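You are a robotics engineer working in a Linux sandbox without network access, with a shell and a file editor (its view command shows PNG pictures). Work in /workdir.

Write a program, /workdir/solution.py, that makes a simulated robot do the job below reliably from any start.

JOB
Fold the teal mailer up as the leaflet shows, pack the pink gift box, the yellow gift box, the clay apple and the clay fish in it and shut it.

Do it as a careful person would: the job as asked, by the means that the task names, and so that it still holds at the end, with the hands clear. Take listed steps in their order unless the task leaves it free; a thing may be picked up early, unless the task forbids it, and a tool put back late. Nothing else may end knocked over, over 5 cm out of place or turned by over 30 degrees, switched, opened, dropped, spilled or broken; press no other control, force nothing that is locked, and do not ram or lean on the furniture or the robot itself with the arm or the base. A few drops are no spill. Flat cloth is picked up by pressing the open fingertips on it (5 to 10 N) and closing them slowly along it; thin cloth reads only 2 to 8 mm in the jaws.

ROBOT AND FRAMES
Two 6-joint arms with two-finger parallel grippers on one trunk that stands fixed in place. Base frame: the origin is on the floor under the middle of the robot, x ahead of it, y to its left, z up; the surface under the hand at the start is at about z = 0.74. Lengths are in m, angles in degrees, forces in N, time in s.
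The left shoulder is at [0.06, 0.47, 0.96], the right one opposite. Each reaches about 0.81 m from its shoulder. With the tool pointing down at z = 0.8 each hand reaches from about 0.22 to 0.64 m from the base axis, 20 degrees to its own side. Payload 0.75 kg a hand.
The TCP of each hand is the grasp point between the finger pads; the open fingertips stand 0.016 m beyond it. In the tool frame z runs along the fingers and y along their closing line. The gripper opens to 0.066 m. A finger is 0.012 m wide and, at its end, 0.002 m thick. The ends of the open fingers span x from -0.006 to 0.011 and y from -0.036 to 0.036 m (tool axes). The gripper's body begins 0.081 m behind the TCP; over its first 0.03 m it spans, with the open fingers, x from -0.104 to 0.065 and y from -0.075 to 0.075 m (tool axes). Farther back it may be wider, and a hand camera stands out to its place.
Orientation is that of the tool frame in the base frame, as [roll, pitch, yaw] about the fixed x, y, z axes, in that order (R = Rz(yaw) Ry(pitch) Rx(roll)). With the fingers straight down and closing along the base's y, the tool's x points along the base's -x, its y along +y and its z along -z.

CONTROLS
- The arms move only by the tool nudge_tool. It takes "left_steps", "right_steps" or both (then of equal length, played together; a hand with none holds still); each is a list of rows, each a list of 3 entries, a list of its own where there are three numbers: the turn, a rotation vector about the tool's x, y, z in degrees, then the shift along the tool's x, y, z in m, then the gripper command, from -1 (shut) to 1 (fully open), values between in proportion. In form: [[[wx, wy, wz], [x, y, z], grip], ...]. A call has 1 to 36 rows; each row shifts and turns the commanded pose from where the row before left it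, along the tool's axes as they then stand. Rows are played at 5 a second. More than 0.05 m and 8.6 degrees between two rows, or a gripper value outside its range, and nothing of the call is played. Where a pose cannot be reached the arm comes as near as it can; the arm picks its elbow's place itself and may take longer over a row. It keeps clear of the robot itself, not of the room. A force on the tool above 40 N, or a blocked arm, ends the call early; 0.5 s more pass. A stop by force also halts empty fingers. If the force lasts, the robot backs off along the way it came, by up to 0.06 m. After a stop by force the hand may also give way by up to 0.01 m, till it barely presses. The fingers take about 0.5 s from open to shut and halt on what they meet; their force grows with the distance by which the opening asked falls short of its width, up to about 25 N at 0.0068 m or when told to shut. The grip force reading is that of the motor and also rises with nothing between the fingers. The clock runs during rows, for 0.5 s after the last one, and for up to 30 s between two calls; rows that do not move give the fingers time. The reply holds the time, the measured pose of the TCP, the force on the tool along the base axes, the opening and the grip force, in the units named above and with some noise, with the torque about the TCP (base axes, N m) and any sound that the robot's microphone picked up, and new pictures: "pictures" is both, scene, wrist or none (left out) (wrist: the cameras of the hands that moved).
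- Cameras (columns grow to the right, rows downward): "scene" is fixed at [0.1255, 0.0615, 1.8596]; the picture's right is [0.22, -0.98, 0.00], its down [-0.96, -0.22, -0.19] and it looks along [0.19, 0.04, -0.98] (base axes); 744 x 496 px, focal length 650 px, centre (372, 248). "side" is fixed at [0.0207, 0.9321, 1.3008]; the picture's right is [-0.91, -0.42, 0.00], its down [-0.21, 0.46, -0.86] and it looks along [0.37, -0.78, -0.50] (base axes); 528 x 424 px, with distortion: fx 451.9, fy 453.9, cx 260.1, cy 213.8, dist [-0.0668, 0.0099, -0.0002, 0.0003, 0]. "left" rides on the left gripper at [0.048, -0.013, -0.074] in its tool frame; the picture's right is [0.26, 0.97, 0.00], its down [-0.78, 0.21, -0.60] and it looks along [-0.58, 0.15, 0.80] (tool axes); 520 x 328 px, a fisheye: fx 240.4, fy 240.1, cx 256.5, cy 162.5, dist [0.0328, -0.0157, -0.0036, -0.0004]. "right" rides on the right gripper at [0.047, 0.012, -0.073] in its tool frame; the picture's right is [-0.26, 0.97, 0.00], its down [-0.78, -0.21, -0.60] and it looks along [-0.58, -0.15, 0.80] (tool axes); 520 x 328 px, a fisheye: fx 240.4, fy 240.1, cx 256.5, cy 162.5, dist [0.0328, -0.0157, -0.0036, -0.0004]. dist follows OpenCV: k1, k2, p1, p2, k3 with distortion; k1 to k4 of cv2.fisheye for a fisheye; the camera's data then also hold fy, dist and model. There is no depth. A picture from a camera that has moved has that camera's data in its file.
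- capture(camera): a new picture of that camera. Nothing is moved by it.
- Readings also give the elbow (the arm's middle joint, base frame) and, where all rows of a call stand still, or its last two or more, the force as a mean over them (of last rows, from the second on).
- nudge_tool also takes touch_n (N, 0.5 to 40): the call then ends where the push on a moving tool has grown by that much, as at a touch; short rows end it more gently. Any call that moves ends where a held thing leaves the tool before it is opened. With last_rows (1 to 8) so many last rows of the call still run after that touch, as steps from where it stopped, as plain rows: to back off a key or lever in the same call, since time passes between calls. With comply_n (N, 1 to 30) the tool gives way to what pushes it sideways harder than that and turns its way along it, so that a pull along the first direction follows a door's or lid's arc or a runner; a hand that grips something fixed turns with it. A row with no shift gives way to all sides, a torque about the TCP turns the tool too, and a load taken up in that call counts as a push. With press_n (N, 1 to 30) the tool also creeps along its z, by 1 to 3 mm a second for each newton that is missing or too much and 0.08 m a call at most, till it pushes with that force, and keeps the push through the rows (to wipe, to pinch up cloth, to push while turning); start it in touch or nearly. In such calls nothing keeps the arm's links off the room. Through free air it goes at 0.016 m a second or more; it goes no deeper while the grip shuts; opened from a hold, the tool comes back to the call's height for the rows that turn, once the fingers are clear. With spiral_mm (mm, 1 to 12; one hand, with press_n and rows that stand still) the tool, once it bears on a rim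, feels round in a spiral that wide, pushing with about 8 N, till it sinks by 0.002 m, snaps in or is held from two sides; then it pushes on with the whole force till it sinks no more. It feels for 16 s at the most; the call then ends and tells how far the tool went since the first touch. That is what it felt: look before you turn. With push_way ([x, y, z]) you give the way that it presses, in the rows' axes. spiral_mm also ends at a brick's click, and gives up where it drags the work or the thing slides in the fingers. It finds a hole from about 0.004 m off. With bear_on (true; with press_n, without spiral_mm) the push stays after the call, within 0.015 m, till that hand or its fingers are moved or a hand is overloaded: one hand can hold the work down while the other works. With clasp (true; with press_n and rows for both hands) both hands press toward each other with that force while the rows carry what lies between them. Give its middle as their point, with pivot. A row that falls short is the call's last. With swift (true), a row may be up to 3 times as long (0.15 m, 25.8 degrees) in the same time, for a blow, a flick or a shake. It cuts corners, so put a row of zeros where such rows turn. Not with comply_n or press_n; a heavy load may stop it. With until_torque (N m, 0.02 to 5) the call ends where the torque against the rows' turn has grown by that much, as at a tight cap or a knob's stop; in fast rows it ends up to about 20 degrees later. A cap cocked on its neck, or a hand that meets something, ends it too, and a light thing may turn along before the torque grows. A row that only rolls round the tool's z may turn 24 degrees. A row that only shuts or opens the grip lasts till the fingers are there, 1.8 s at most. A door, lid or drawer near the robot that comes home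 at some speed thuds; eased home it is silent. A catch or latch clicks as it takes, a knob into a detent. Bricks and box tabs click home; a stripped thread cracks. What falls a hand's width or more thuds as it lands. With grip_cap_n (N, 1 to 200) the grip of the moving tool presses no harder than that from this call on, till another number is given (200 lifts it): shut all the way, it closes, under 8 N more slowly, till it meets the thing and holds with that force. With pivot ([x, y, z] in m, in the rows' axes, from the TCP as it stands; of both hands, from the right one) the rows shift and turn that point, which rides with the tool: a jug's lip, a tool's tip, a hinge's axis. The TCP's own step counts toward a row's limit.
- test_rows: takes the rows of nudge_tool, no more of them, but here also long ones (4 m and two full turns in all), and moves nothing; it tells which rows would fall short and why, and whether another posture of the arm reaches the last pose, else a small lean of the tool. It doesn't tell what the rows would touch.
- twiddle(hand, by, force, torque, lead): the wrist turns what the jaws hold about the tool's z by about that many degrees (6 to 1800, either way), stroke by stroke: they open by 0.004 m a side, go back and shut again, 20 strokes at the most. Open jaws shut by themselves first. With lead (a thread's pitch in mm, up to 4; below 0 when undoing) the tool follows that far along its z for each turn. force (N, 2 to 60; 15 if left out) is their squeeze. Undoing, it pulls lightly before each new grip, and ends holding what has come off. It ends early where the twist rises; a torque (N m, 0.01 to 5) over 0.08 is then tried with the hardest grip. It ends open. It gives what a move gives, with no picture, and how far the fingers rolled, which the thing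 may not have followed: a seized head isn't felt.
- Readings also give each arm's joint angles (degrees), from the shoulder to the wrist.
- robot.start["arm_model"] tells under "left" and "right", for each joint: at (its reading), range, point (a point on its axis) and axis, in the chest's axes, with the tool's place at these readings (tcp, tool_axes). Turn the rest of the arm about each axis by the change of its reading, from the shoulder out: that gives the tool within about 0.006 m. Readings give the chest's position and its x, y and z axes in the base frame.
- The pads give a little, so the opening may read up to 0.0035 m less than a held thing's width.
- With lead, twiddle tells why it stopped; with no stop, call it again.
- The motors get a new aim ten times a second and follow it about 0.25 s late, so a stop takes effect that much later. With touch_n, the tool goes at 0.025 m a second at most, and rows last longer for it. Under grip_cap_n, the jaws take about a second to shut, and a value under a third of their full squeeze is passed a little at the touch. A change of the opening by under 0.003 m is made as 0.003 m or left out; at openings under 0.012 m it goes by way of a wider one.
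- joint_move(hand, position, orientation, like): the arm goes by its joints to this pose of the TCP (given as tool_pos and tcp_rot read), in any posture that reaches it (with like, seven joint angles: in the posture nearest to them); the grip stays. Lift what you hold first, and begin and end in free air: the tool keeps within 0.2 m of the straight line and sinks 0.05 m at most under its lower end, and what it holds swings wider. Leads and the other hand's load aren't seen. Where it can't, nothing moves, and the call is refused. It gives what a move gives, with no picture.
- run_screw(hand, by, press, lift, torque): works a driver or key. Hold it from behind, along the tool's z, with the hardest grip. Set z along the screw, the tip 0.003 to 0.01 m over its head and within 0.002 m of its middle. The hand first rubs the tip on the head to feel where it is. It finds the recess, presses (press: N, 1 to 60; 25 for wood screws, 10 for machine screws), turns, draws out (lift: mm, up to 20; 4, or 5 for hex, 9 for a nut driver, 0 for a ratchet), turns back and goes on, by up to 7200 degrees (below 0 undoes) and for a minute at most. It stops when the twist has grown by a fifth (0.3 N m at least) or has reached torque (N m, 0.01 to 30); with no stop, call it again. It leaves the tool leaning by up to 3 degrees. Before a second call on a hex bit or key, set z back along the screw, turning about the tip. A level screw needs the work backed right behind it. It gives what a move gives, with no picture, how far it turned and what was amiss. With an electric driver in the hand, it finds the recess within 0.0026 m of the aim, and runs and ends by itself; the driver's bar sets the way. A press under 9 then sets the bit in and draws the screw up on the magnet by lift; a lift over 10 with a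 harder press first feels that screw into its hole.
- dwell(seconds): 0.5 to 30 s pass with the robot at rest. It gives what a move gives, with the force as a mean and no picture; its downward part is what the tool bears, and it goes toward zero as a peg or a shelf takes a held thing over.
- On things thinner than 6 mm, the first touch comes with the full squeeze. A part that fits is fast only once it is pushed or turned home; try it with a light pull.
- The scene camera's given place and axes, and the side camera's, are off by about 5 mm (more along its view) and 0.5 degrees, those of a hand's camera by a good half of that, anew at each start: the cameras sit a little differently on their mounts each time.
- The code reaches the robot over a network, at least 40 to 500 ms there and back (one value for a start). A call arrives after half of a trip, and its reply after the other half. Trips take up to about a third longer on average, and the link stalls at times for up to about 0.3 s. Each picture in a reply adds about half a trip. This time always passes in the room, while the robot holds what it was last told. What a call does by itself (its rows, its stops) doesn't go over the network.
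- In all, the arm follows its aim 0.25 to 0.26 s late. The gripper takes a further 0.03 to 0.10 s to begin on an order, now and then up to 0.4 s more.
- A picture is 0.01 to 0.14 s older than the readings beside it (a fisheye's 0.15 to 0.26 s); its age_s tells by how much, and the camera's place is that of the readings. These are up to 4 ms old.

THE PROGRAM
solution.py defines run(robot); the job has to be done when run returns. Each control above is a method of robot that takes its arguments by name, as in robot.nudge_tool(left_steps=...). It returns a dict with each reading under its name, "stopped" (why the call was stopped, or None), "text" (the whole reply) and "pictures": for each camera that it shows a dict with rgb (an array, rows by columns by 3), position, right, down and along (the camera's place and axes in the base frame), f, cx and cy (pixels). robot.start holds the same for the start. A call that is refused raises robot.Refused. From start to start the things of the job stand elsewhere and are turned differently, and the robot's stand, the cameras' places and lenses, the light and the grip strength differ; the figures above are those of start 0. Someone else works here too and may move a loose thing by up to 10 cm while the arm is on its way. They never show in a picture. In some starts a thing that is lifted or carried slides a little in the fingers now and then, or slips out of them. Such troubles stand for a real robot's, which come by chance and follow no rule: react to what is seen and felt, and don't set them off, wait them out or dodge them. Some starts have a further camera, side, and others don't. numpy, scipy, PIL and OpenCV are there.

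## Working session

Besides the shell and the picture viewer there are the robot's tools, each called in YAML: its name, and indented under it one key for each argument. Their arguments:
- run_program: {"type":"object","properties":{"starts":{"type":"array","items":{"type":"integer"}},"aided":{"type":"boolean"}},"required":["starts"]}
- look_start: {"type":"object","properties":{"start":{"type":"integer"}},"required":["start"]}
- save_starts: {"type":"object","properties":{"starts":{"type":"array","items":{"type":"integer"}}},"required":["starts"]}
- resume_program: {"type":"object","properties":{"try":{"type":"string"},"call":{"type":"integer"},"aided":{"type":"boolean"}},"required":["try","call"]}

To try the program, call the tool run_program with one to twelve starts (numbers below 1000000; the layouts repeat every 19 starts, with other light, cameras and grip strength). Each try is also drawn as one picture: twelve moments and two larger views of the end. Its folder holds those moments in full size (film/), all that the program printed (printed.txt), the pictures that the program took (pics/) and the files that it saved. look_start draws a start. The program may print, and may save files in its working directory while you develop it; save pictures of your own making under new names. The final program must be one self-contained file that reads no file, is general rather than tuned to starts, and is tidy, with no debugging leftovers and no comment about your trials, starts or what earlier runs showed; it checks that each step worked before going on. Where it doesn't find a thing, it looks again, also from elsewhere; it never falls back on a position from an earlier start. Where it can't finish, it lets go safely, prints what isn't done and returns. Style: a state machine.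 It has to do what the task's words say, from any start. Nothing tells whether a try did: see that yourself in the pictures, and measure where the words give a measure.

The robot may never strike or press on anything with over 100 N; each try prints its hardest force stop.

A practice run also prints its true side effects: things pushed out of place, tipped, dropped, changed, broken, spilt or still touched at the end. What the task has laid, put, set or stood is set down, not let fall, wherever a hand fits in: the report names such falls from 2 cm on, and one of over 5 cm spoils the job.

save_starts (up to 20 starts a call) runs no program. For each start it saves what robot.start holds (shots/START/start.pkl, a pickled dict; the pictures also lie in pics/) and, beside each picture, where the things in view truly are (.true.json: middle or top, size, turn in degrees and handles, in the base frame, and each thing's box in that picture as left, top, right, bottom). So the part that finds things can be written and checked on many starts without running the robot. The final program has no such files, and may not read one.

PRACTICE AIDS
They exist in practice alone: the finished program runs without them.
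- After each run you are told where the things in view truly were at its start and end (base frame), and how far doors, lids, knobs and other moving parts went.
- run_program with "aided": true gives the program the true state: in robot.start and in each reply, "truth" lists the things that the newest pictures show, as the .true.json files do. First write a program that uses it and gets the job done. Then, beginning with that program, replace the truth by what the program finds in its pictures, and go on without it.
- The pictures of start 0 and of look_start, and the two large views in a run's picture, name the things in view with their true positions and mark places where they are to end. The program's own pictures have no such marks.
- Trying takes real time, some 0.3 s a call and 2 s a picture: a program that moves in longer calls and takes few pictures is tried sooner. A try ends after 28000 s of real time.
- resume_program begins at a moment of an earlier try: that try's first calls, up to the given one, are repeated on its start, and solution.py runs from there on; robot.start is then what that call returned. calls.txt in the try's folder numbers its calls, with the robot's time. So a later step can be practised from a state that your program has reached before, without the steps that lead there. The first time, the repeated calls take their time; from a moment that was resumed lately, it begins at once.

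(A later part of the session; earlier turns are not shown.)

```bash
cd /workdir && cat src/c_seeing.py src/c_watching.py
```

```text
# ---------------------------------------------------------------- pictures

BEIGE = vec(215, 205, 170)               # each picture's colours are scaled so that the table has this one
THING_HEIGHT = 19.0

Thing = namedtuple("Thing", "hue width length square")
Thing.__doc__ = "Bounds on the logs of green over red and of blue over green, the size, and whether it is a box."
THINGS = {
    "pink gift box": Thing(((-0.55, -0.16), (-0.12, 0.2)), 42, 52, True),
    "yellow gift box": Thing(((-0.32, 0.0), (-3, -0.5)), 42, 52, True),
    "clay fish": Thing(((0.13, 1.0), (0.06, 0.6)), 29, 48, False),
    "clay apple": Thing(((-3, -0.48), (-0.45, 0.2)), 38, 41, False),
}
Sighting = namedtuple("Sighting", "place heading")


def table_grid(centre, reach, cell, height=0.0):
    """Points on a level plane: x grows with the row and y with the column."""
    x, y = np.meshgrid(*(np.arange(-r, r + 0.1, cell) + c for c, r in zip(centre, reach)), indexing="ij")
    return np.stack([x, y, np.full_like(x, TABLE + height)], -1)


def edge_samples(spacing=7.0):
    """Points along all panels' edges, in flat coordinates: the points, the edges' directions and the panels."""
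    rows = []
    for number, panel in enumerate(PANELS.values()):
        for a, b in zip(panel.outline, np.roll(panel.outline, -1, 0)):
            count = int(np.ceil(np.linalg.norm(b - a) / spacing))
            rows += [(a + (b - a) * k / count, unit(b - a), number, k > 0) for k in range(count)]
    return tuple(np.array(column) for column in zip(*rows))


EDGE_POINTS, EDGE_WAYS, EDGE_PANELS, NO_CORNER = edge_samples()


class Shape:
    """The mailer at some place and with some folds."""

    def __init__(self, mailer, folds):
        self.mailer, self.folds = mailer, folds
        frames = [mailer @ frame for frame in panel_frames(folds).values()]
        self.origins, self.axes = np.array([f.origin for f in frames]), np.array([f.axes for f in frames])

    def __call__(self, points, panels=EDGE_PANELS):
        return np.einsum("nij,nj->ni", self.axes[panels], points) + self.origins[panels]

    def changed(self, change):
        """A copy with amounts added to x, y and yaw, and to folds by their names."""
        x, y = self.mailer.origin[:2] + [change.get("x", 0), change.get("y", 0)]
        return Shape(Frame.on_table(x, y, self.mailer.yaw + change.get("yaw", 0)),
                     {name: self.folds.get(name, 0.0) + change.get(name, 0) for name in PANELS})


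class View:
    """A picture with its lens, its camera's place in the base frame, and what its pixels show."""

    def __init__(self, picture):
        self.given = self.pose = Frame(np.array(picture["position"]) * 1000, Rotation.from_matrix(
            np.column_stack([picture["right"], picture["down"], picture["along"]])).as_matrix())
        self.focal, self.centre = vec(picture["f"], picture.get("fy", picture["f"])), vec(picture["cx"], picture["cy"])
        self.lens = picture["dist"] if picture.get("model") == "fisheye" else None
        rgb = cv2.GaussianBlur(picture["rgb"].astype(np.float32), (0, 0), 0.8)
        colours = self.sample(rgb, table_grid((420, 0), (150, 480), 6)).reshape(-1, 3)
        red, green, blue = colours.T
        colours = colours[(red > 70) & (green > 0.7 * red) & (green < 1.25 * red) & (blue > 0.55 * green)]
        if len(colours):
            rgb *= BEIGE / np.median(colours[colours[:, 0] > 0.8 * np.median(colours[:, 0])], 0)
        self.red = rgb[..., 0]
        self.hue = np.diff(np.log(rgb + 6), axis=2)
        self.teal = self.shows(((0.36, 3), (-0.25, 0.08)))
        self.dark = (rgb.max(2) < 88) & ~self.teal
        self.table = self.shows(((-0.16, 0.08), (-0.34, -0.08))) & ~self.dark
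        self.evidence = self.teal - 1.0 * ((self.red > 80) & ~self.teal)

    def shows(self, bounds):
        low, high = np.transpose(bounds)
        return np.all((self.hue > low) & (self.hue < high), axis=2)

    def project(self, points, pose=None):
        """The columns and rows at which points show; whole numbers are the middles of pixels."""
        p = (pose or self.pose).local(points)
        across = np.hypot(p[..., 0], p[..., 1]) + 1e-9
        if self.lens is None:
            radius = across / np.maximum(p[..., 2], 1)
        else:
            angle = np.minimum(np.arctan2(across, p[..., 2]), 1.35)
            radius = angle * np.polyval([*self.lens[::-1], 1], angle ** 2)
        return p[..., :2] * (radius / across)[..., None] * self.focal + self.centre - 0.5

    def sample(self, image, points):
        """The values that an image of this view has at a grid of points."""
        return self.pick(image, self.project(points))

    @staticmethod
    def pick(image, pixels):
        return cv2.remap(image.astype(np.float32), pixels.astype(np.float32), None, cv2.INTER_LINEAR)

    def draw(self, shape):
        """The pixels that a shape would cover."""
        mask = np.zeros(self.red.shape, np.uint8)
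        pixels = np.round(self.project(shape(EDGE_POINTS)) * 8).astype(np.int32)
        for outline in np.split(pixels, np.flatnonzero(np.diff(EDGE_PANELS)) + 1):
            cv2.fillPoly(mask, [outline], 1, shift=3)
        return mask

    def score(self, shape):
        """How many more teal pixels than other bright ones the shape covers, as an area in mm2."""
        scale = np.linalg.norm(self.pose.origin - shape.mailer.origin) / self.focal[0]
        return cv2.sumElems(cv2.copyTo(self.evidence, self.draw(shape)))[0] * scale ** 2

    def misfit(self, shape):
        """The share of the shape's pixels that are not teal, plus that of teal ones which stick out of it."""
        mask = self.draw(shape)
        inner, outer = cv2.erode(mask, np.ones((5, 5))) > 0, cv2.dilate(mask, np.ones((5, 5))) > 0
        blobs = cv2.connectedComponents(self.teal.astype(np.uint8))[1]
        joined = np.isin(blobs, blobs[inner & self.teal])
        wrong = np.sum(inner & self.table) + np.sum(joined & ~outer)
        return wrong / max(np.sum(inner & self.teal), 1)

    def marks(self, shape, reach):
        """Pairs points of the shape's outline with the nearest edges from teal to bright in the picture.

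        Gives the points and their panels, and the edges' pixels and normals.
        """
        middle = self.project(shape(EDGE_POINTS))
        along = self.project(shape(EDGE_POINTS + EDGE_WAYS)) - middle
        normals = along[:, ::-1] * (1, -1) / (np.linalg.norm(along, axis=1)[:, None] + 1e-9)
        covered = self.pick(self.draw(shape), middle[:, None] + normals[:, None] * vec(-2.2, 2.2)[:, None]) > 0.5
        normals[covered[:, 1]] *= -1
        face = np.sign(np.sum((self.project(shape(EDGE_POINTS + UP)) - middle) * normals, 1))
        points = EDGE_POINTS + face[:, None] * UP * BOARD / 2
        keep = (covered[:, 0] != covered[:, 1]) & NO_CORNER
        points, panels, normals = points[keep], EDGE_PANELS[keep], normals[keep]
        if not len(points):
            return points, panels, normals, normals
        steps = np.arange(-reach - 3, reach + 3.1, 0.5)
        start = self.project(shape(points, panels))
        lines = start[:, None] + normals[:, None] * steps[:, None]
        teal, red = self.pick(self.teal, lines), self.pick(self.red, lines)
        valid = (teal[:, :-12] > 0.5) & (teal[:, 12:] < 0.5) & (red[:, 12:] > np.maximum(red[:, :-12] + 35, 80))
        strength = valid * (red[:, 8:-4] - red[:, 4:-8]) / (1 + (steps[6:-6] / reach) ** 2)
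        around = strength.argmax(1)[:, None] + np.arange(13)
        rise = np.maximum(np.diff(np.take_along_axis(red, around, 1)), 0) ** 2 + 1e-9
        pixels = start + normals * (np.sum(rise * (steps[around[:, 1:]] - 0.25), 1) / rise.sum(1))[:, None]
        found = strength.max(1) > 10
        return points[found], panels[found], pixels[found], normals[found]

    def spot(self, name, centre=(430, 0), reach=(250, 590), level=0.0, cell=2.0):
        """Finds one of the things around a place, on a level; gives its middle and the way of its length."""
        thing = THINGS[name]
        colour = self.shows(thing.hue) & ~self.dark
        heights = (1, THING_HEIGHT - 1) if thing.square else (7, 12)
        grids = [table_grid(centre, reach, cell, level + height) for height in heights]
        low, high = (self.sample(colour, grid) > 0.5 for grid in grids)
        plain = self.sample(self.table | self.teal, grids[0]) > 0.5
        hidden = self.sample(1 - self.dark, grids[0]) < 0.5
        count, blobs, stats, _ = cv2.connectedComponentsWithStats(
            cv2.morphologyEx((low | high).astype(np.uint8), cv2.MORPH_CLOSE, disc(4 / cell)))
        found = []
        for blob in 1 + np.flatnonzero(stats[1:, cv2.CC_STAT_AREA] * cell ** 2 > 350):
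            seen = hull(low & (blobs == blob)), hull(high & (blobs == blob))
            footprint, whole = seen[0] & seen[1], seen[0] | seen[1]
            points = grids[0][footprint > 0][:, :2]
            area = thing.width * thing.length * (1 if thing.square else 0.75)
            fullness = len(points) * cell ** 2 / area
            rim = cv2.dilate(whole, disc(9 / cell)) > cv2.dilate(whole, disc(3 / cell))
            if not 0.55 < fullness < 1.45 or np.mean(plain[rim]) < 0.55 or np.mean(high[footprint > 0]) < 0.4:
                continue
            middle, sides, angle = cv2.minAreaRect(points.astype(np.float32))
            way = angle + 90 * (sides[1] > sides[0])
            if not thing.square:
                middle, way = points.mean(0), bearing(np.linalg.eigh(np.cov(points.T))[1][:, 1])
            found.append((abs(fullness - 1) + np.mean(hidden[rim]), Sighting(vec(*middle, TABLE + level), way)))
        return min(found, key=lambda pair: pair[0])[1] if found else None


def disc(radius):
    return cv2.getStructuringElement(cv2.MORPH_ELLIPSE, (2 * int(round(radius)) + 1,) * 2)


def hull(mask):
    filled = np.zeros(mask.shape, np.uint8)
    if mask.any():
        cv2.fillConvexPoly(filled, cv2.convexHull(cv2.findNonZero(mask.astype(np.uint8))), 1)
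    return filled


def search(view, shape, turns, reach):
    """The best of all places within `reach` for the shape, turned by each of `turns`."""
    for _ in range(2):
        grid = table_grid(shape.mailer.origin[:2], (330 + reach,) * 2, 5.0)
        evidence, margin, options = view.sample(view.evidence, grid), int(reach / 5), []
        for yaw in turns:
            pattern = view.sample(view.draw(shape.changed({"yaw": yaw})), grid[margin:-margin, margin:-margin])
            _, score, _, (column, row) = cv2.minMaxLoc(cv2.matchTemplate(evidence, pattern, cv2.TM_CCORR))
            options.append((score, 5 * (row - margin), 5 * (column - margin), yaw))
        shape = shape.changed(dict(zip(("x", "y", "yaw"), max(options)[1:])))
        turns, reach = range(-4, 5, 2), 30
    return shape


def fit_edges(views, arrange, spreads, reaches):
    """Adjusts unknowns, each expected within its spread of zero, until the outlines lie on the pictures' edges.

    `arrange` turns the unknowns into the shape and the cameras' poses. Gives the unknowns, and the share of the
    outline's points that fit well.
    """
    def misses(values):
        shape, poses = arrange(values * spreads)
        return np.concatenate([np.sum((view.project(shape(points, panels), pose) - pixels) * normals, 1)
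                               for view, pose, (points, panels, pixels, normals) in zip(views, poses, marks)])

    values, identity = np.zeros(len(spreads)), np.eye(len(spreads))
    for reach in reaches:
        shape, poses = arrange(values * spreads)
        for view, pose in zip(views, poses):
            view.pose = pose
        marks = [view.marks(shape, reach) for view in views]
        left = misses(values)
        slopes = np.column_stack([(misses(values + row / 50) - left) * 50 for row in identity])
        for _ in range(8):
            weighted = slopes.T * 0.25 / (max(reach / 5, 0.7) ** 2 + left ** 2)
            step = -np.linalg.solve(weighted @ slopes + identity, weighted @ left + values)
            values, left = values + step, left + slopes @ step
    return values * spreads, np.sum(np.abs(left) < 1.5) / max(len(left), 30)


def follow(views, shape, loose, ranges):
    """Finds the shape again: folds in `ranges` may lie anywhere in theirs, those in `loose` near their values."""
    def best(name, changes):
        scores = [sum(view.score(shape.changed({name: change})) for view in views) - 2 * abs(change)
                  for change in changes]
        return shape.changed({name: changes[int(np.argmax(scores))]})

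    for stride in (8, 4):
        for name, (low, high) in ranges.items():
            shape = best(name, np.r_[0, np.arange(low, high + 1, stride) - shape.folds.get(name, 0)])
        for name, size in (("x", 0.5), ("y", 0.5), ("yaw", 0.25)):
            shape = best(name, np.arange(-4, 5) * stride * size)
    spreads = {"x": 6, "y": 6, "yaw": 3, **loose, **dict.fromkeys(ranges, 8)}
    poses = [view.pose for view in views]
    values, _ = fit_edges(views, lambda v: (shape.changed(dict(zip(spreads, v))), poses),
                             np.array(list(spreads.values()), float), (12, 8, 5, 3, 3))
    return shape.changed(dict(zip(spreads, values)))


# ---------------------------------------------------------------- looking

AHEAD = Frame.on_table(0, 0, -90)        # the axes of a mailer that squarely faces the robot
ASIDE = vec(240, -20, 130)               # where a hand can turn freely beside the mailer
NO_PUSH = np.zeros(3)
WATCHING = Way(vec(240, -30, 180), about_z(8) @ tool(90, 48, 180), OPEN, NO_PUSH)
GAUGING = [Way(vec(200, -10, 230), tool(180, 22, 180)), Way(vec(250, 0, 110), tool(180, 52, 180)),
           Way(vec(160, 40, 120), tool(235, 10, 225)), Way(vec(160, -40, 140), tool(140, 4, 140)),
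           Way(vec(140, -60, 110), tool(70, 16, 140)), WATCHING]
LOOKOUTS = [Way(vec(480, 310, 240), tool(90), OPEN, NO_PUSH), Way(vec(330, 400, 260), tool(90, 15, 90), OPEN, NO_PUSH),
            Way(vec(170, 330, 290), tool(90, 15, 90), OPEN, NO_PUSH)]
CAMERAS = {"right": 1, "left": -1, "scene": None}
SCENE_ERRORS = vec(5, 5, 10, 0.5, 0.5, 0.5)                                 # likely sizes, as true_pose takes them
ARM_ERRORS = vec(3, 3, 6, 0.3, 0.3, 0.3, 0.7, 0.7, 0.7, 4, 2, 4, 3, 3, 2)
LOOSE = {"front": 2, "back": 3, "lid": 3, "tuck": 2, "left wing": 2, "right wing": 2}


def mirrored(way, side):
    """A way that is written for the right side of the mailer, for that side or the left one."""
    flip = vec(side, 1, 1)
    return Way(None if way.tip is None else way.tip * flip,
               None if way.axes is None else way.axes * flip[:, None] * vec(1, side, 1),
               way.grip, None if way.push is None else way.push * flip)


def true_pose(view, errors):
    """Where a camera truly was, given the errors of its mount and, on a hand, of the arm's joints and base."""
    pose = view.given @ Frame(errors[:3], turn(errors[3:6]))
    if view.arm is None:
        return pose
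    true, read = view.arm.chain(view.joints + errors[6:12])[0], view.arm.chain(view.joints)[0]
    return Frame(errors[12:]) @ true @ read.inverse() @ pose


class Watcher(Hands):
    """Keeps track of the mailer's place and folds, and of what the arms' and cameras' data are off by."""

    def __init__(self, robot):
        super().__init__(robot)
        self.errors = dict.fromkeys(CAMERAS, np.zeros(len(ARM_ERRORS)))
        self.shape, self.things = None, {}

    @property
    def mailer(self):
        return self.shape.mailer

    @property
    def folds(self):
        return {name: self.shape.folds.get(name, 0.0) for name in PANELS}

    @property
    def stance(self):
        """A place near the mailer's, square to the robot, which both hands can look at."""
        x, y, _ = self.mailer.origin
        return Frame.on_table(np.clip(x, 350, 390), np.clip(y * 0.7, -110, 110), -90)

    def assume(self, folds):
        self.shape = Shape(self.mailer, {**self.folds, **folds})

    def go(self, frame, ways, **options):
        if not self.move(frame, ways, **options):
            raise Stopped(self.reply["stopped"] or "a pose was out of reach")

    def both(self, frame, ways, **options):
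        """Moves the hands as each other's mirror image."""
        self.go(frame, {side: [mirrored(way, side) for way in ways] for side in SIDES}, **options)

    def view(self, camera):
        view = View(self.robot.capture(camera=camera)["pictures"][camera])
        view.camera, view.arm = camera, self.arms.get(CAMERAS[camera])
        view.joints = view.arm and view.arm.joints
        view.pose = true_pose(view, self.errors[camera])
        return view

    def calibrate(self, views):
        """Finds what the arms and cameras are off by from views of the flat blank; tells how well they fit."""
        def split(values):
            parts = np.split(values, np.cumsum([3, len(ARM_ERRORS), len(ARM_ERRORS)]))
            return self.shape.changed(dict(zip(("x", "y", "yaw"), parts[0]))), dict(zip(CAMERAS, parts[1:]))

        def arrange(values):
            shape, errors = split(values)
            return shape, [true_pose(view, errors[view.camera]) for view in views]

        spreads = np.r_[15, 15, 2, ARM_ERRORS, ARM_ERRORS, SCENE_ERRORS]
        values, good = fit_edges(views, arrange, spreads, (36, 26, 18, 12, 8, 5, 3, 3))
        self.shape, self.errors = split(values)
        for arm in self.arms.values():
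            _, offsets, arm.shift = np.split(self.errors[arm.name], [6, 12])
            arm.aim, arm.offsets = arm.aim + offsets - arm.offsets, offsets
        return good

    def gauge(self):
        """Takes pictures of the flat blank from many poses of the hands, and calibrates by them."""
        views = []
        for way in GAUGING:
            self.both(self.stance, [way], by_joints=True)
            views += [self.view("right"), self.view("left")]
        views.append(self.view("scene"))
        self.shape = search(views[-1], self.shape, range(-30, 31, 6), 120)
        return self.calibrate(views)

    def glance(self, cameras, expected=None):
        """Finds the mailer again with the cameras as they stand.

        `expected` gives, for the folds that have been worked, the least, the likely and the largest angle.
        """
        ranges = {name: (low, high) for name, (low, _, high) in (expected or {}).items()}
        self.assume({name: likely for name, (_, likely, _) in (expected or {}).items()})
        views = [self.view(camera) for camera in cameras]
        shape = follow(views, self.shape, LOOSE, ranges)
        if "scene" in cameras and views[-1].misfit(shape) > 0.06:
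            moved = follow(views, search(views[-1], shape, range(-60, 61, 6), 140), LOOSE, ranges)
            shape = min((shape, moved), key=views[-1].misfit)
        self.shape = shape
        return views

    def look(self, expected=None):
        """Like glance, with both hands put where their cameras see the mailer from its sides."""
        self.both(self.stance, [WATCHING], by_joints=True)
        if self.adrift:
            self.realign()
        return self.glance(list(CAMERAS), expected)

    def seek(self, names):
        """Looks all over the table for things, from further places while one of them is missing."""
        for way in LOOKOUTS:
            self.both(AHEAD, [way], by_joints=True)
            for camera, side in reversed(CAMERAS.items()):
                view = self.view(camera)
                area = ((480, 0), (280, 590)) if side is None else ((450, view.pose.origin[1]), (250, 240))
                self.things.update({name: at for name in names if (at := view.spot(name, *area))})
                names = [name for name in names if name not in self.things]
                if not names:
                    return
        raise Trouble(f"the {names[0]} is nowhere to be seen")
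```

```bash
cd /workdir && cat src/d_carrying.py src/g_job.py
```

```text
# ---------------------------------------------------------------- carrying

GROUND = Frame.on_table(0, 0, 0)
HAND_CORNERS = np.array([(x, y, z) for xs, ys, zs in (
    ((-32, 22), (-75, 75), (-81,)), ((-104, 65), (-25, 25), (-81, -120)), ((-30, 30), (-32, 32), (-215,)))
    for x in xs for y in ys for z in zs]) - TIP
STAND_EDGE, STAND_TOP = 200.0, 110.0     # the hands keep ahead of the robot's stand or above it
GRIP_HEIGHT, HOVER, TRAVEL = 4.0, 70.0, 125.0
GENTLE_GRIP, FULL_GRIP = 5.0, 200.0
WORK_ZONE = 360.0                        # the things lie farther out than this while the mailer is folded
PARKING = [(x, y) for y in (410, 460) for x in (390, 320, 460)]
DRAG_SPOTS = [(u * su, v * sv) for u, v in ((122, 0), (115, 84), (65, 88), (0, 88), (50, 0))
              for su in SIDES for sv in ENDS] + [(u, 170) for u in (-55, 0, 55)]

Grasp = namedtuple("Grasp", "twist lean")
Grasp.__doc__ = "The angle from a thing's length to the hand's camera block, and the fingers' lean toward that block."
Slot = namedtuple("Slot", "u v twist lean")
SLOTS = {
    "pink gift box": Slot(29, 29, 90, -20),
    "clay apple": Slot(-36, 30, 0, -20),
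    "yellow gift box": Slot(29, -19, 90, 0),
    "clay fish": Slot(-36, -18, 0, 0),
}


def hand_for(name):
    return int(np.sign(SLOTS[name].u))


def is_round(name):
    return THINGS[name].length < 1.15 * THINGS[name].width


def parking_grasps(name):
    twists = range(0, 360, 30) if is_round(name) else range(0, 360, 90) if THINGS[name].square else \
        [twist + off for twist in (0, 180) for off in (0, -30, 30)]
    return [Grasp(twist, lean) for twist in twists for lean in (0, 15, -15, 25, -25, 35, -35)]


def packing_grasps(name):
    slot = SLOTS[name]
    return [Grasp(slot.twist + twist, slot.lean) for twist in range(0, 360, 30 if is_round(name) else 180)]


def grasp_axes(grasp, at):
    return tool(at.heading + grasp.twist, grasp.lean, at.heading + grasp.twist)


def over(at, height):
    return vec(*at.place[:2], height)


class Carrier(Watcher):
    """The moves that carry the four things and slide the flat blank."""

    def effort(self, name, grasp, at):
        """How awkward it is to hold a thing this way where `at` says; infinite if the hand cannot."""
        arm, axes = self.arms[hand_for(name)], grasp_axes(grasp, at)
        corners = Frame(over(at, GRIP_HEIGHT), axes)(HAND_CORNERS)
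        postures = [arm.joints_for(GROUND(over(at, height)), axes, NEUTRAL) for height in (GRIP_HEIGHT, TRAVEL)]
        if any(q is None or q[1] > 66 or abs(q[3]) > 100 or q[4] < 15 or abs(q[5]) > 160 for q in postures) \
                or np.any((corners[:, 0] < STAND_EDGE) & (corners[:, 2] < STAND_TOP)):
            return np.inf
        fingers = at.place[:2] + np.outer((-38, 38), axes[:2, 1])
        crowding = sum(np.maximum(48 - np.linalg.norm(fingers - other.place[:2], axis=1), 0).sum()
                       for other_name, other in self.things.items() if other_name != name)
        askew = 0 if is_round(name) else abs(wrap(grasp.twist, 90))
        return abs(grasp.lean) + askew + 0.1 * abs(postures[0][5]) + 4 * crowding \
            + 0.3 * max(corners[:, 0].max() - 520, 0)

    def easiest(self, name, grasps, at):
        efforts = [self.effort(name, grasp, at) for grasp in grasps]
        return grasps[int(np.argmin(efforts))] if np.isfinite(min(efforts)) else None

    def hover(self, name, grasps):
        """Brings a hand over a thing, until its camera confirms the place; gives the grasp and its axes."""
        side = hand_for(name)
        for _ in range(4):
            before = self.things.pop(name)
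            grasp = self.easiest(name, grasps, before)
            if grasp is None:
                raise Stopped(f"the {name} is out of reach")
            self.go(GROUND, {side: [Way(over(before, TRAVEL), grasp_axes(grasp, before), OPEN, NO_PUSH)]}, by_joints=True)
            self.go(GROUND, {side: [Way(over(before, HOVER)), Way()]})
            at = self.view(SIDES[side]).spot(name, before.place[:2], (140, 140), cell=1.0)
            if at is None:
                raise Stopped(f"the {name} is not where it was")
            twisted = 0 if is_round(name) else wrap(at.heading - before.heading, 180)
            self.things[name] = at = at._replace(heading=before.heading + twisted)
            if np.linalg.norm(at.place - before.place) < 15 and abs(twisted) < 15:
                return grasp, grasp_axes(grasp, at)
        raise Stopped(f"the {name} does not lie still")

    def pick(self, name, grasps):
        """Takes a thing gently and lifts it; gives the grasp."""
        side = hand_for(name)
        grasp, axes = self.hover(name, grasps)
        at = self.things.pop(name)
        self.go(GROUND, {side: [Way(over(at, 32), axes), Way(over(at, 14)), Way()]}, step=12)
        if GROUND.local(self.arms[side].pose.origin)[2] > 18:
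            raise Stopped(f"the fingers came down on the {name}")
        self.go(GROUND, {side: [Way(over(at, GRIP_HEIGHT)), Way()]}, step=5)
        self.go(GROUND, {side: [Way(grip=SHUT)] + [Way()] * 5}, grip_cap_n=GENTLE_GRIP)
        self.check_hold(name)
        self.go(GROUND, {side: [Way(over(at, 20)), Way(over(at, TRAVEL))]}, step=20)
        self.check_hold(name)
        return grasp

    def check_hold(self, name):
        if not THINGS[name].width - 14 < self.arms[hand_for(name)].width < THINGS[name].length + 7:
            raise Stopped(f"the {name} is not in the fingers")

    def set_down(self, name, frame, tip, axes):
        """Lowers the held thing from travelling height until it stands, lets go and rises again."""
        side = hand_for(name)
        above = Way(vec(*tip[:2], TRAVEL), axes)
        self.go(frame, {side: [above, Way(tip + 12 * UP)]}, step=20)
        self.check_hold(name)
        self.go(frame, {side: [Way(tip, push=-1.5 * UP), Way(), Way()]}, step=4)
        free = opening(min(self.arms[side].width + 14, FULL_OPENING))
        self.arms[side].grip = free
        self.go(frame, {side: [Way()] * 4}, grip_cap_n=FULL_GRIP)
        self.go(frame, {side: [Way(tip + 25 * UP, push=NO_PUSH), above]}, step=20)

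    def park(self, name):
        """Moves a thing out of the hands' way, to where it is easily taken for packing."""
        side = hand_for(name)
        grasp = self.pick(name, parking_grasps(name))
        places = [Sighting(GROUND(vec(x, -side * y, 0)), way) for x, y in PARKING for way in range(0, 360, 30)]

        def cost(at):
            nearest = min((np.linalg.norm(other.place - at.place) for other in self.things.values()), default=np.inf)
            return self.effort(name, grasp, at) + 10 * max(100 - nearest, 0) + 0.3 * abs(at.place[1]) \
                + min(self.effort(name, later, at) for later in packing_grasps(name))

        at = min(places, key=cost)
        self.go(GROUND, {side: [Way(over(at, TRAVEL), grasp_axes(grasp, at))]}, by_joints=True)
        self.set_down(name, GROUND, over(at, GRIP_HEIGHT), grasp_axes(grasp, at))
        self.things[name] = at

    def pack(self, name):
        """Sets a thing on its place in the mailer."""
        side, slot = hand_for(name), SLOTS[name]
        self.pick(name, packing_grasps(name))
        axes = tool(270, slot.lean, 270)
        beside = Way(vec(side * ASIDE[0], slot.v - 20, TRAVEL), axes)
        self.go(self.mailer, {side: [beside]}, by_joints=True)
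        self.check_hold(name)
        self.set_down(name, self.mailer, vec(slot.u, slot.v, BOARD + GRIP_HEIGHT), axes)
        self.go(self.mailer, {side: [beside]})

    def slide_blank(self, goal):
        """Slides the blank toward a place with a fingertip of each hand; they slip, so they go a little far."""
        start, flat = self.mailer, self.folds["back"] < 10
        twist = wrap(goal.yaw - start.yaw)
        shift = goal.origin - start.origin
        stages = [Frame.on_table(*(start.origin + shift * share)[:2], start.yaw + np.clip(twist, -35, 35) * share)
                  for share in np.linspace(0, 1.15, 6)]
        leaning = Way(axes=tool(90 if flat else 0, 30, 180))

        def leverage(side, spot):
            track = np.array([stage(spot) for stage in stages])
            axes = AHEAD.axes @ mirrored(leaning, side).axes
            if track[:, 0].min() < 275 or any(self.arms[side].joints_for(tip, axes, NEUTRAL) is None for tip in track):
                return -np.inf
            return np.min([-side * (tip - stage.origin)[1] for tip, stage in zip(track, stages)])

        spots = [vec(u, v, BOARD) for u, v in DRAG_SPOTS if flat or v == 0]
        chosen = {side: max(spots, key=lambda spot: leverage(side, spot)) for side in SIDES}

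        def tip(side, stage, height=0.0, force=0.0, pull=0.0):
            drift = stages[-1](chosen[side]) - stages[0](chosen[side])
            return Way(stage(chosen[side]) + height * UP, AHEAD.axes @ mirrored(leaning, side).axes, SHUT,
                       force * (pull * drift / (np.linalg.norm(drift) + 1) - UP))

        def play(*ways, **options):
            self.go(Frame(), {side: [tip(side, *way) for way in ways] for side in SIDES}, **options)

        play((start, 110), by_joints=True)
        play((start, 11), step=20)
        play((start, 0, 3), (start, 0, 8), (start, 0, 8), step=3)
        play(*[(stage, 0, 8, 0.3) for stage in stages], (stages[-1], 0, 8), (stages[-1], 0, 8), step=6)
        play((stages[-1], 5), (stages[-1], 110), step=20)
        self.shape = Shape(stages[-2], self.folds)
        self.look()


# ---------------------------------------------------------------- the state machine

NEAR_PLACE = Frame.on_table(385, -95, -90)   # here the flat lid stays clear of the leaflet
WORK_PLACE = Frame.on_table(388, 0, -90)     # here the hands stay clear of the robot's stand
TRIES = {"slide_blank": 7, "park": 5, "pack": 5}


class Job(Closer):
    """What has been seen and felt decides the next state; each state ends by looking at what it has done."""

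    def __init__(self, robot):
        super().__init__(robot)
        self.latched, self.packed, self.tries = set(), set(), Counter()

    def off(self, place):
        return np.any(np.abs(self.mailer.origin - place.origin) > (10, 20, 1)) or abs(wrap(self.mailer.yaw - place.yaw)) > 4

    def next_state(self):
        if self.shape is None:
            return ("survey",)
        folds, loose = self.folds, [name for name in SLOTS if name not in self.packed]
        if any(name not in self.things for name in loose):
            return ("find_things",)
        for name in sorted(loose, key=lambda name: -abs(self.things[name].place[1])):
            at = self.things[name]
            if abs(at.place[1]) < WORK_ZONE or self.easiest(name, packing_grasps(name), at) is None:
                return "park", name
        if folds["back"] < 15:
            return ("slide_blank", NEAR_PLACE) if self.off(NEAR_PLACE) else ("lift_lid",)
        if folds["front"] < 55:
            return ("slide_blank", WORK_PLACE) if self.off(WORK_PLACE) else ("raise_front",)
        if folds["back"] < 60:
            return ("raise_back",)
        for side in SIDES:
            if side not in self.latched and min(folds[f"{SIDES[side]} {end} ear"] for end in ENDS.values()) < 60:
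                return "fold_ears", side
        return None

    def survey(self):
        self.both(AHEAD, [LOOKOUTS[0]], by_joints=True)
        self.shape = search(self.view("scene"), Shape(Frame.on_table(360, 0, -90), {}), range(-180, 180, 6), 250)
        if self.gauge() < 0.7:
            self.shape = None

    def find_things(self):
        self.seek([name for name in SLOTS if name not in self.packed and name not in self.things])

    def recover(self, reason):
        """Lets go, draws both hands back along their fingers and looks at where things stand."""
        print("interrupted:", reason)
        for arm in self.arms.values():
            arm.relax()
            arm.grip = max(arm.grip, opening(min(arm.width + 20, FULL_OPENING)))
        self.move(GROUND, {side: [Way()] * 4 for side in SIDES}, grip_cap_n=FULL_GRIP)
        for side, arm in self.arms.items():
            at = GROUND.inverse() @ arm.pose
            if at.origin[2] < TRAVEL:
                back = at.origin - at.axes[:, 2] * 70
                self.move(GROUND, {side: [Way(back), Way(vec(*back[:2], max(back[2], TRAVEL)))]}, step=15)
        self.look()

    def run(self):
        while state := self.next_state():
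            self.tries[state] += 1
            if self.tries[state] > TRIES.get(state[0], 3):
                raise Trouble(f"{state[0]} did not work")
            try:
                getattr(self, state[0])(*state[1:])
            except Stopped as reason:
                self.recover(reason)
```

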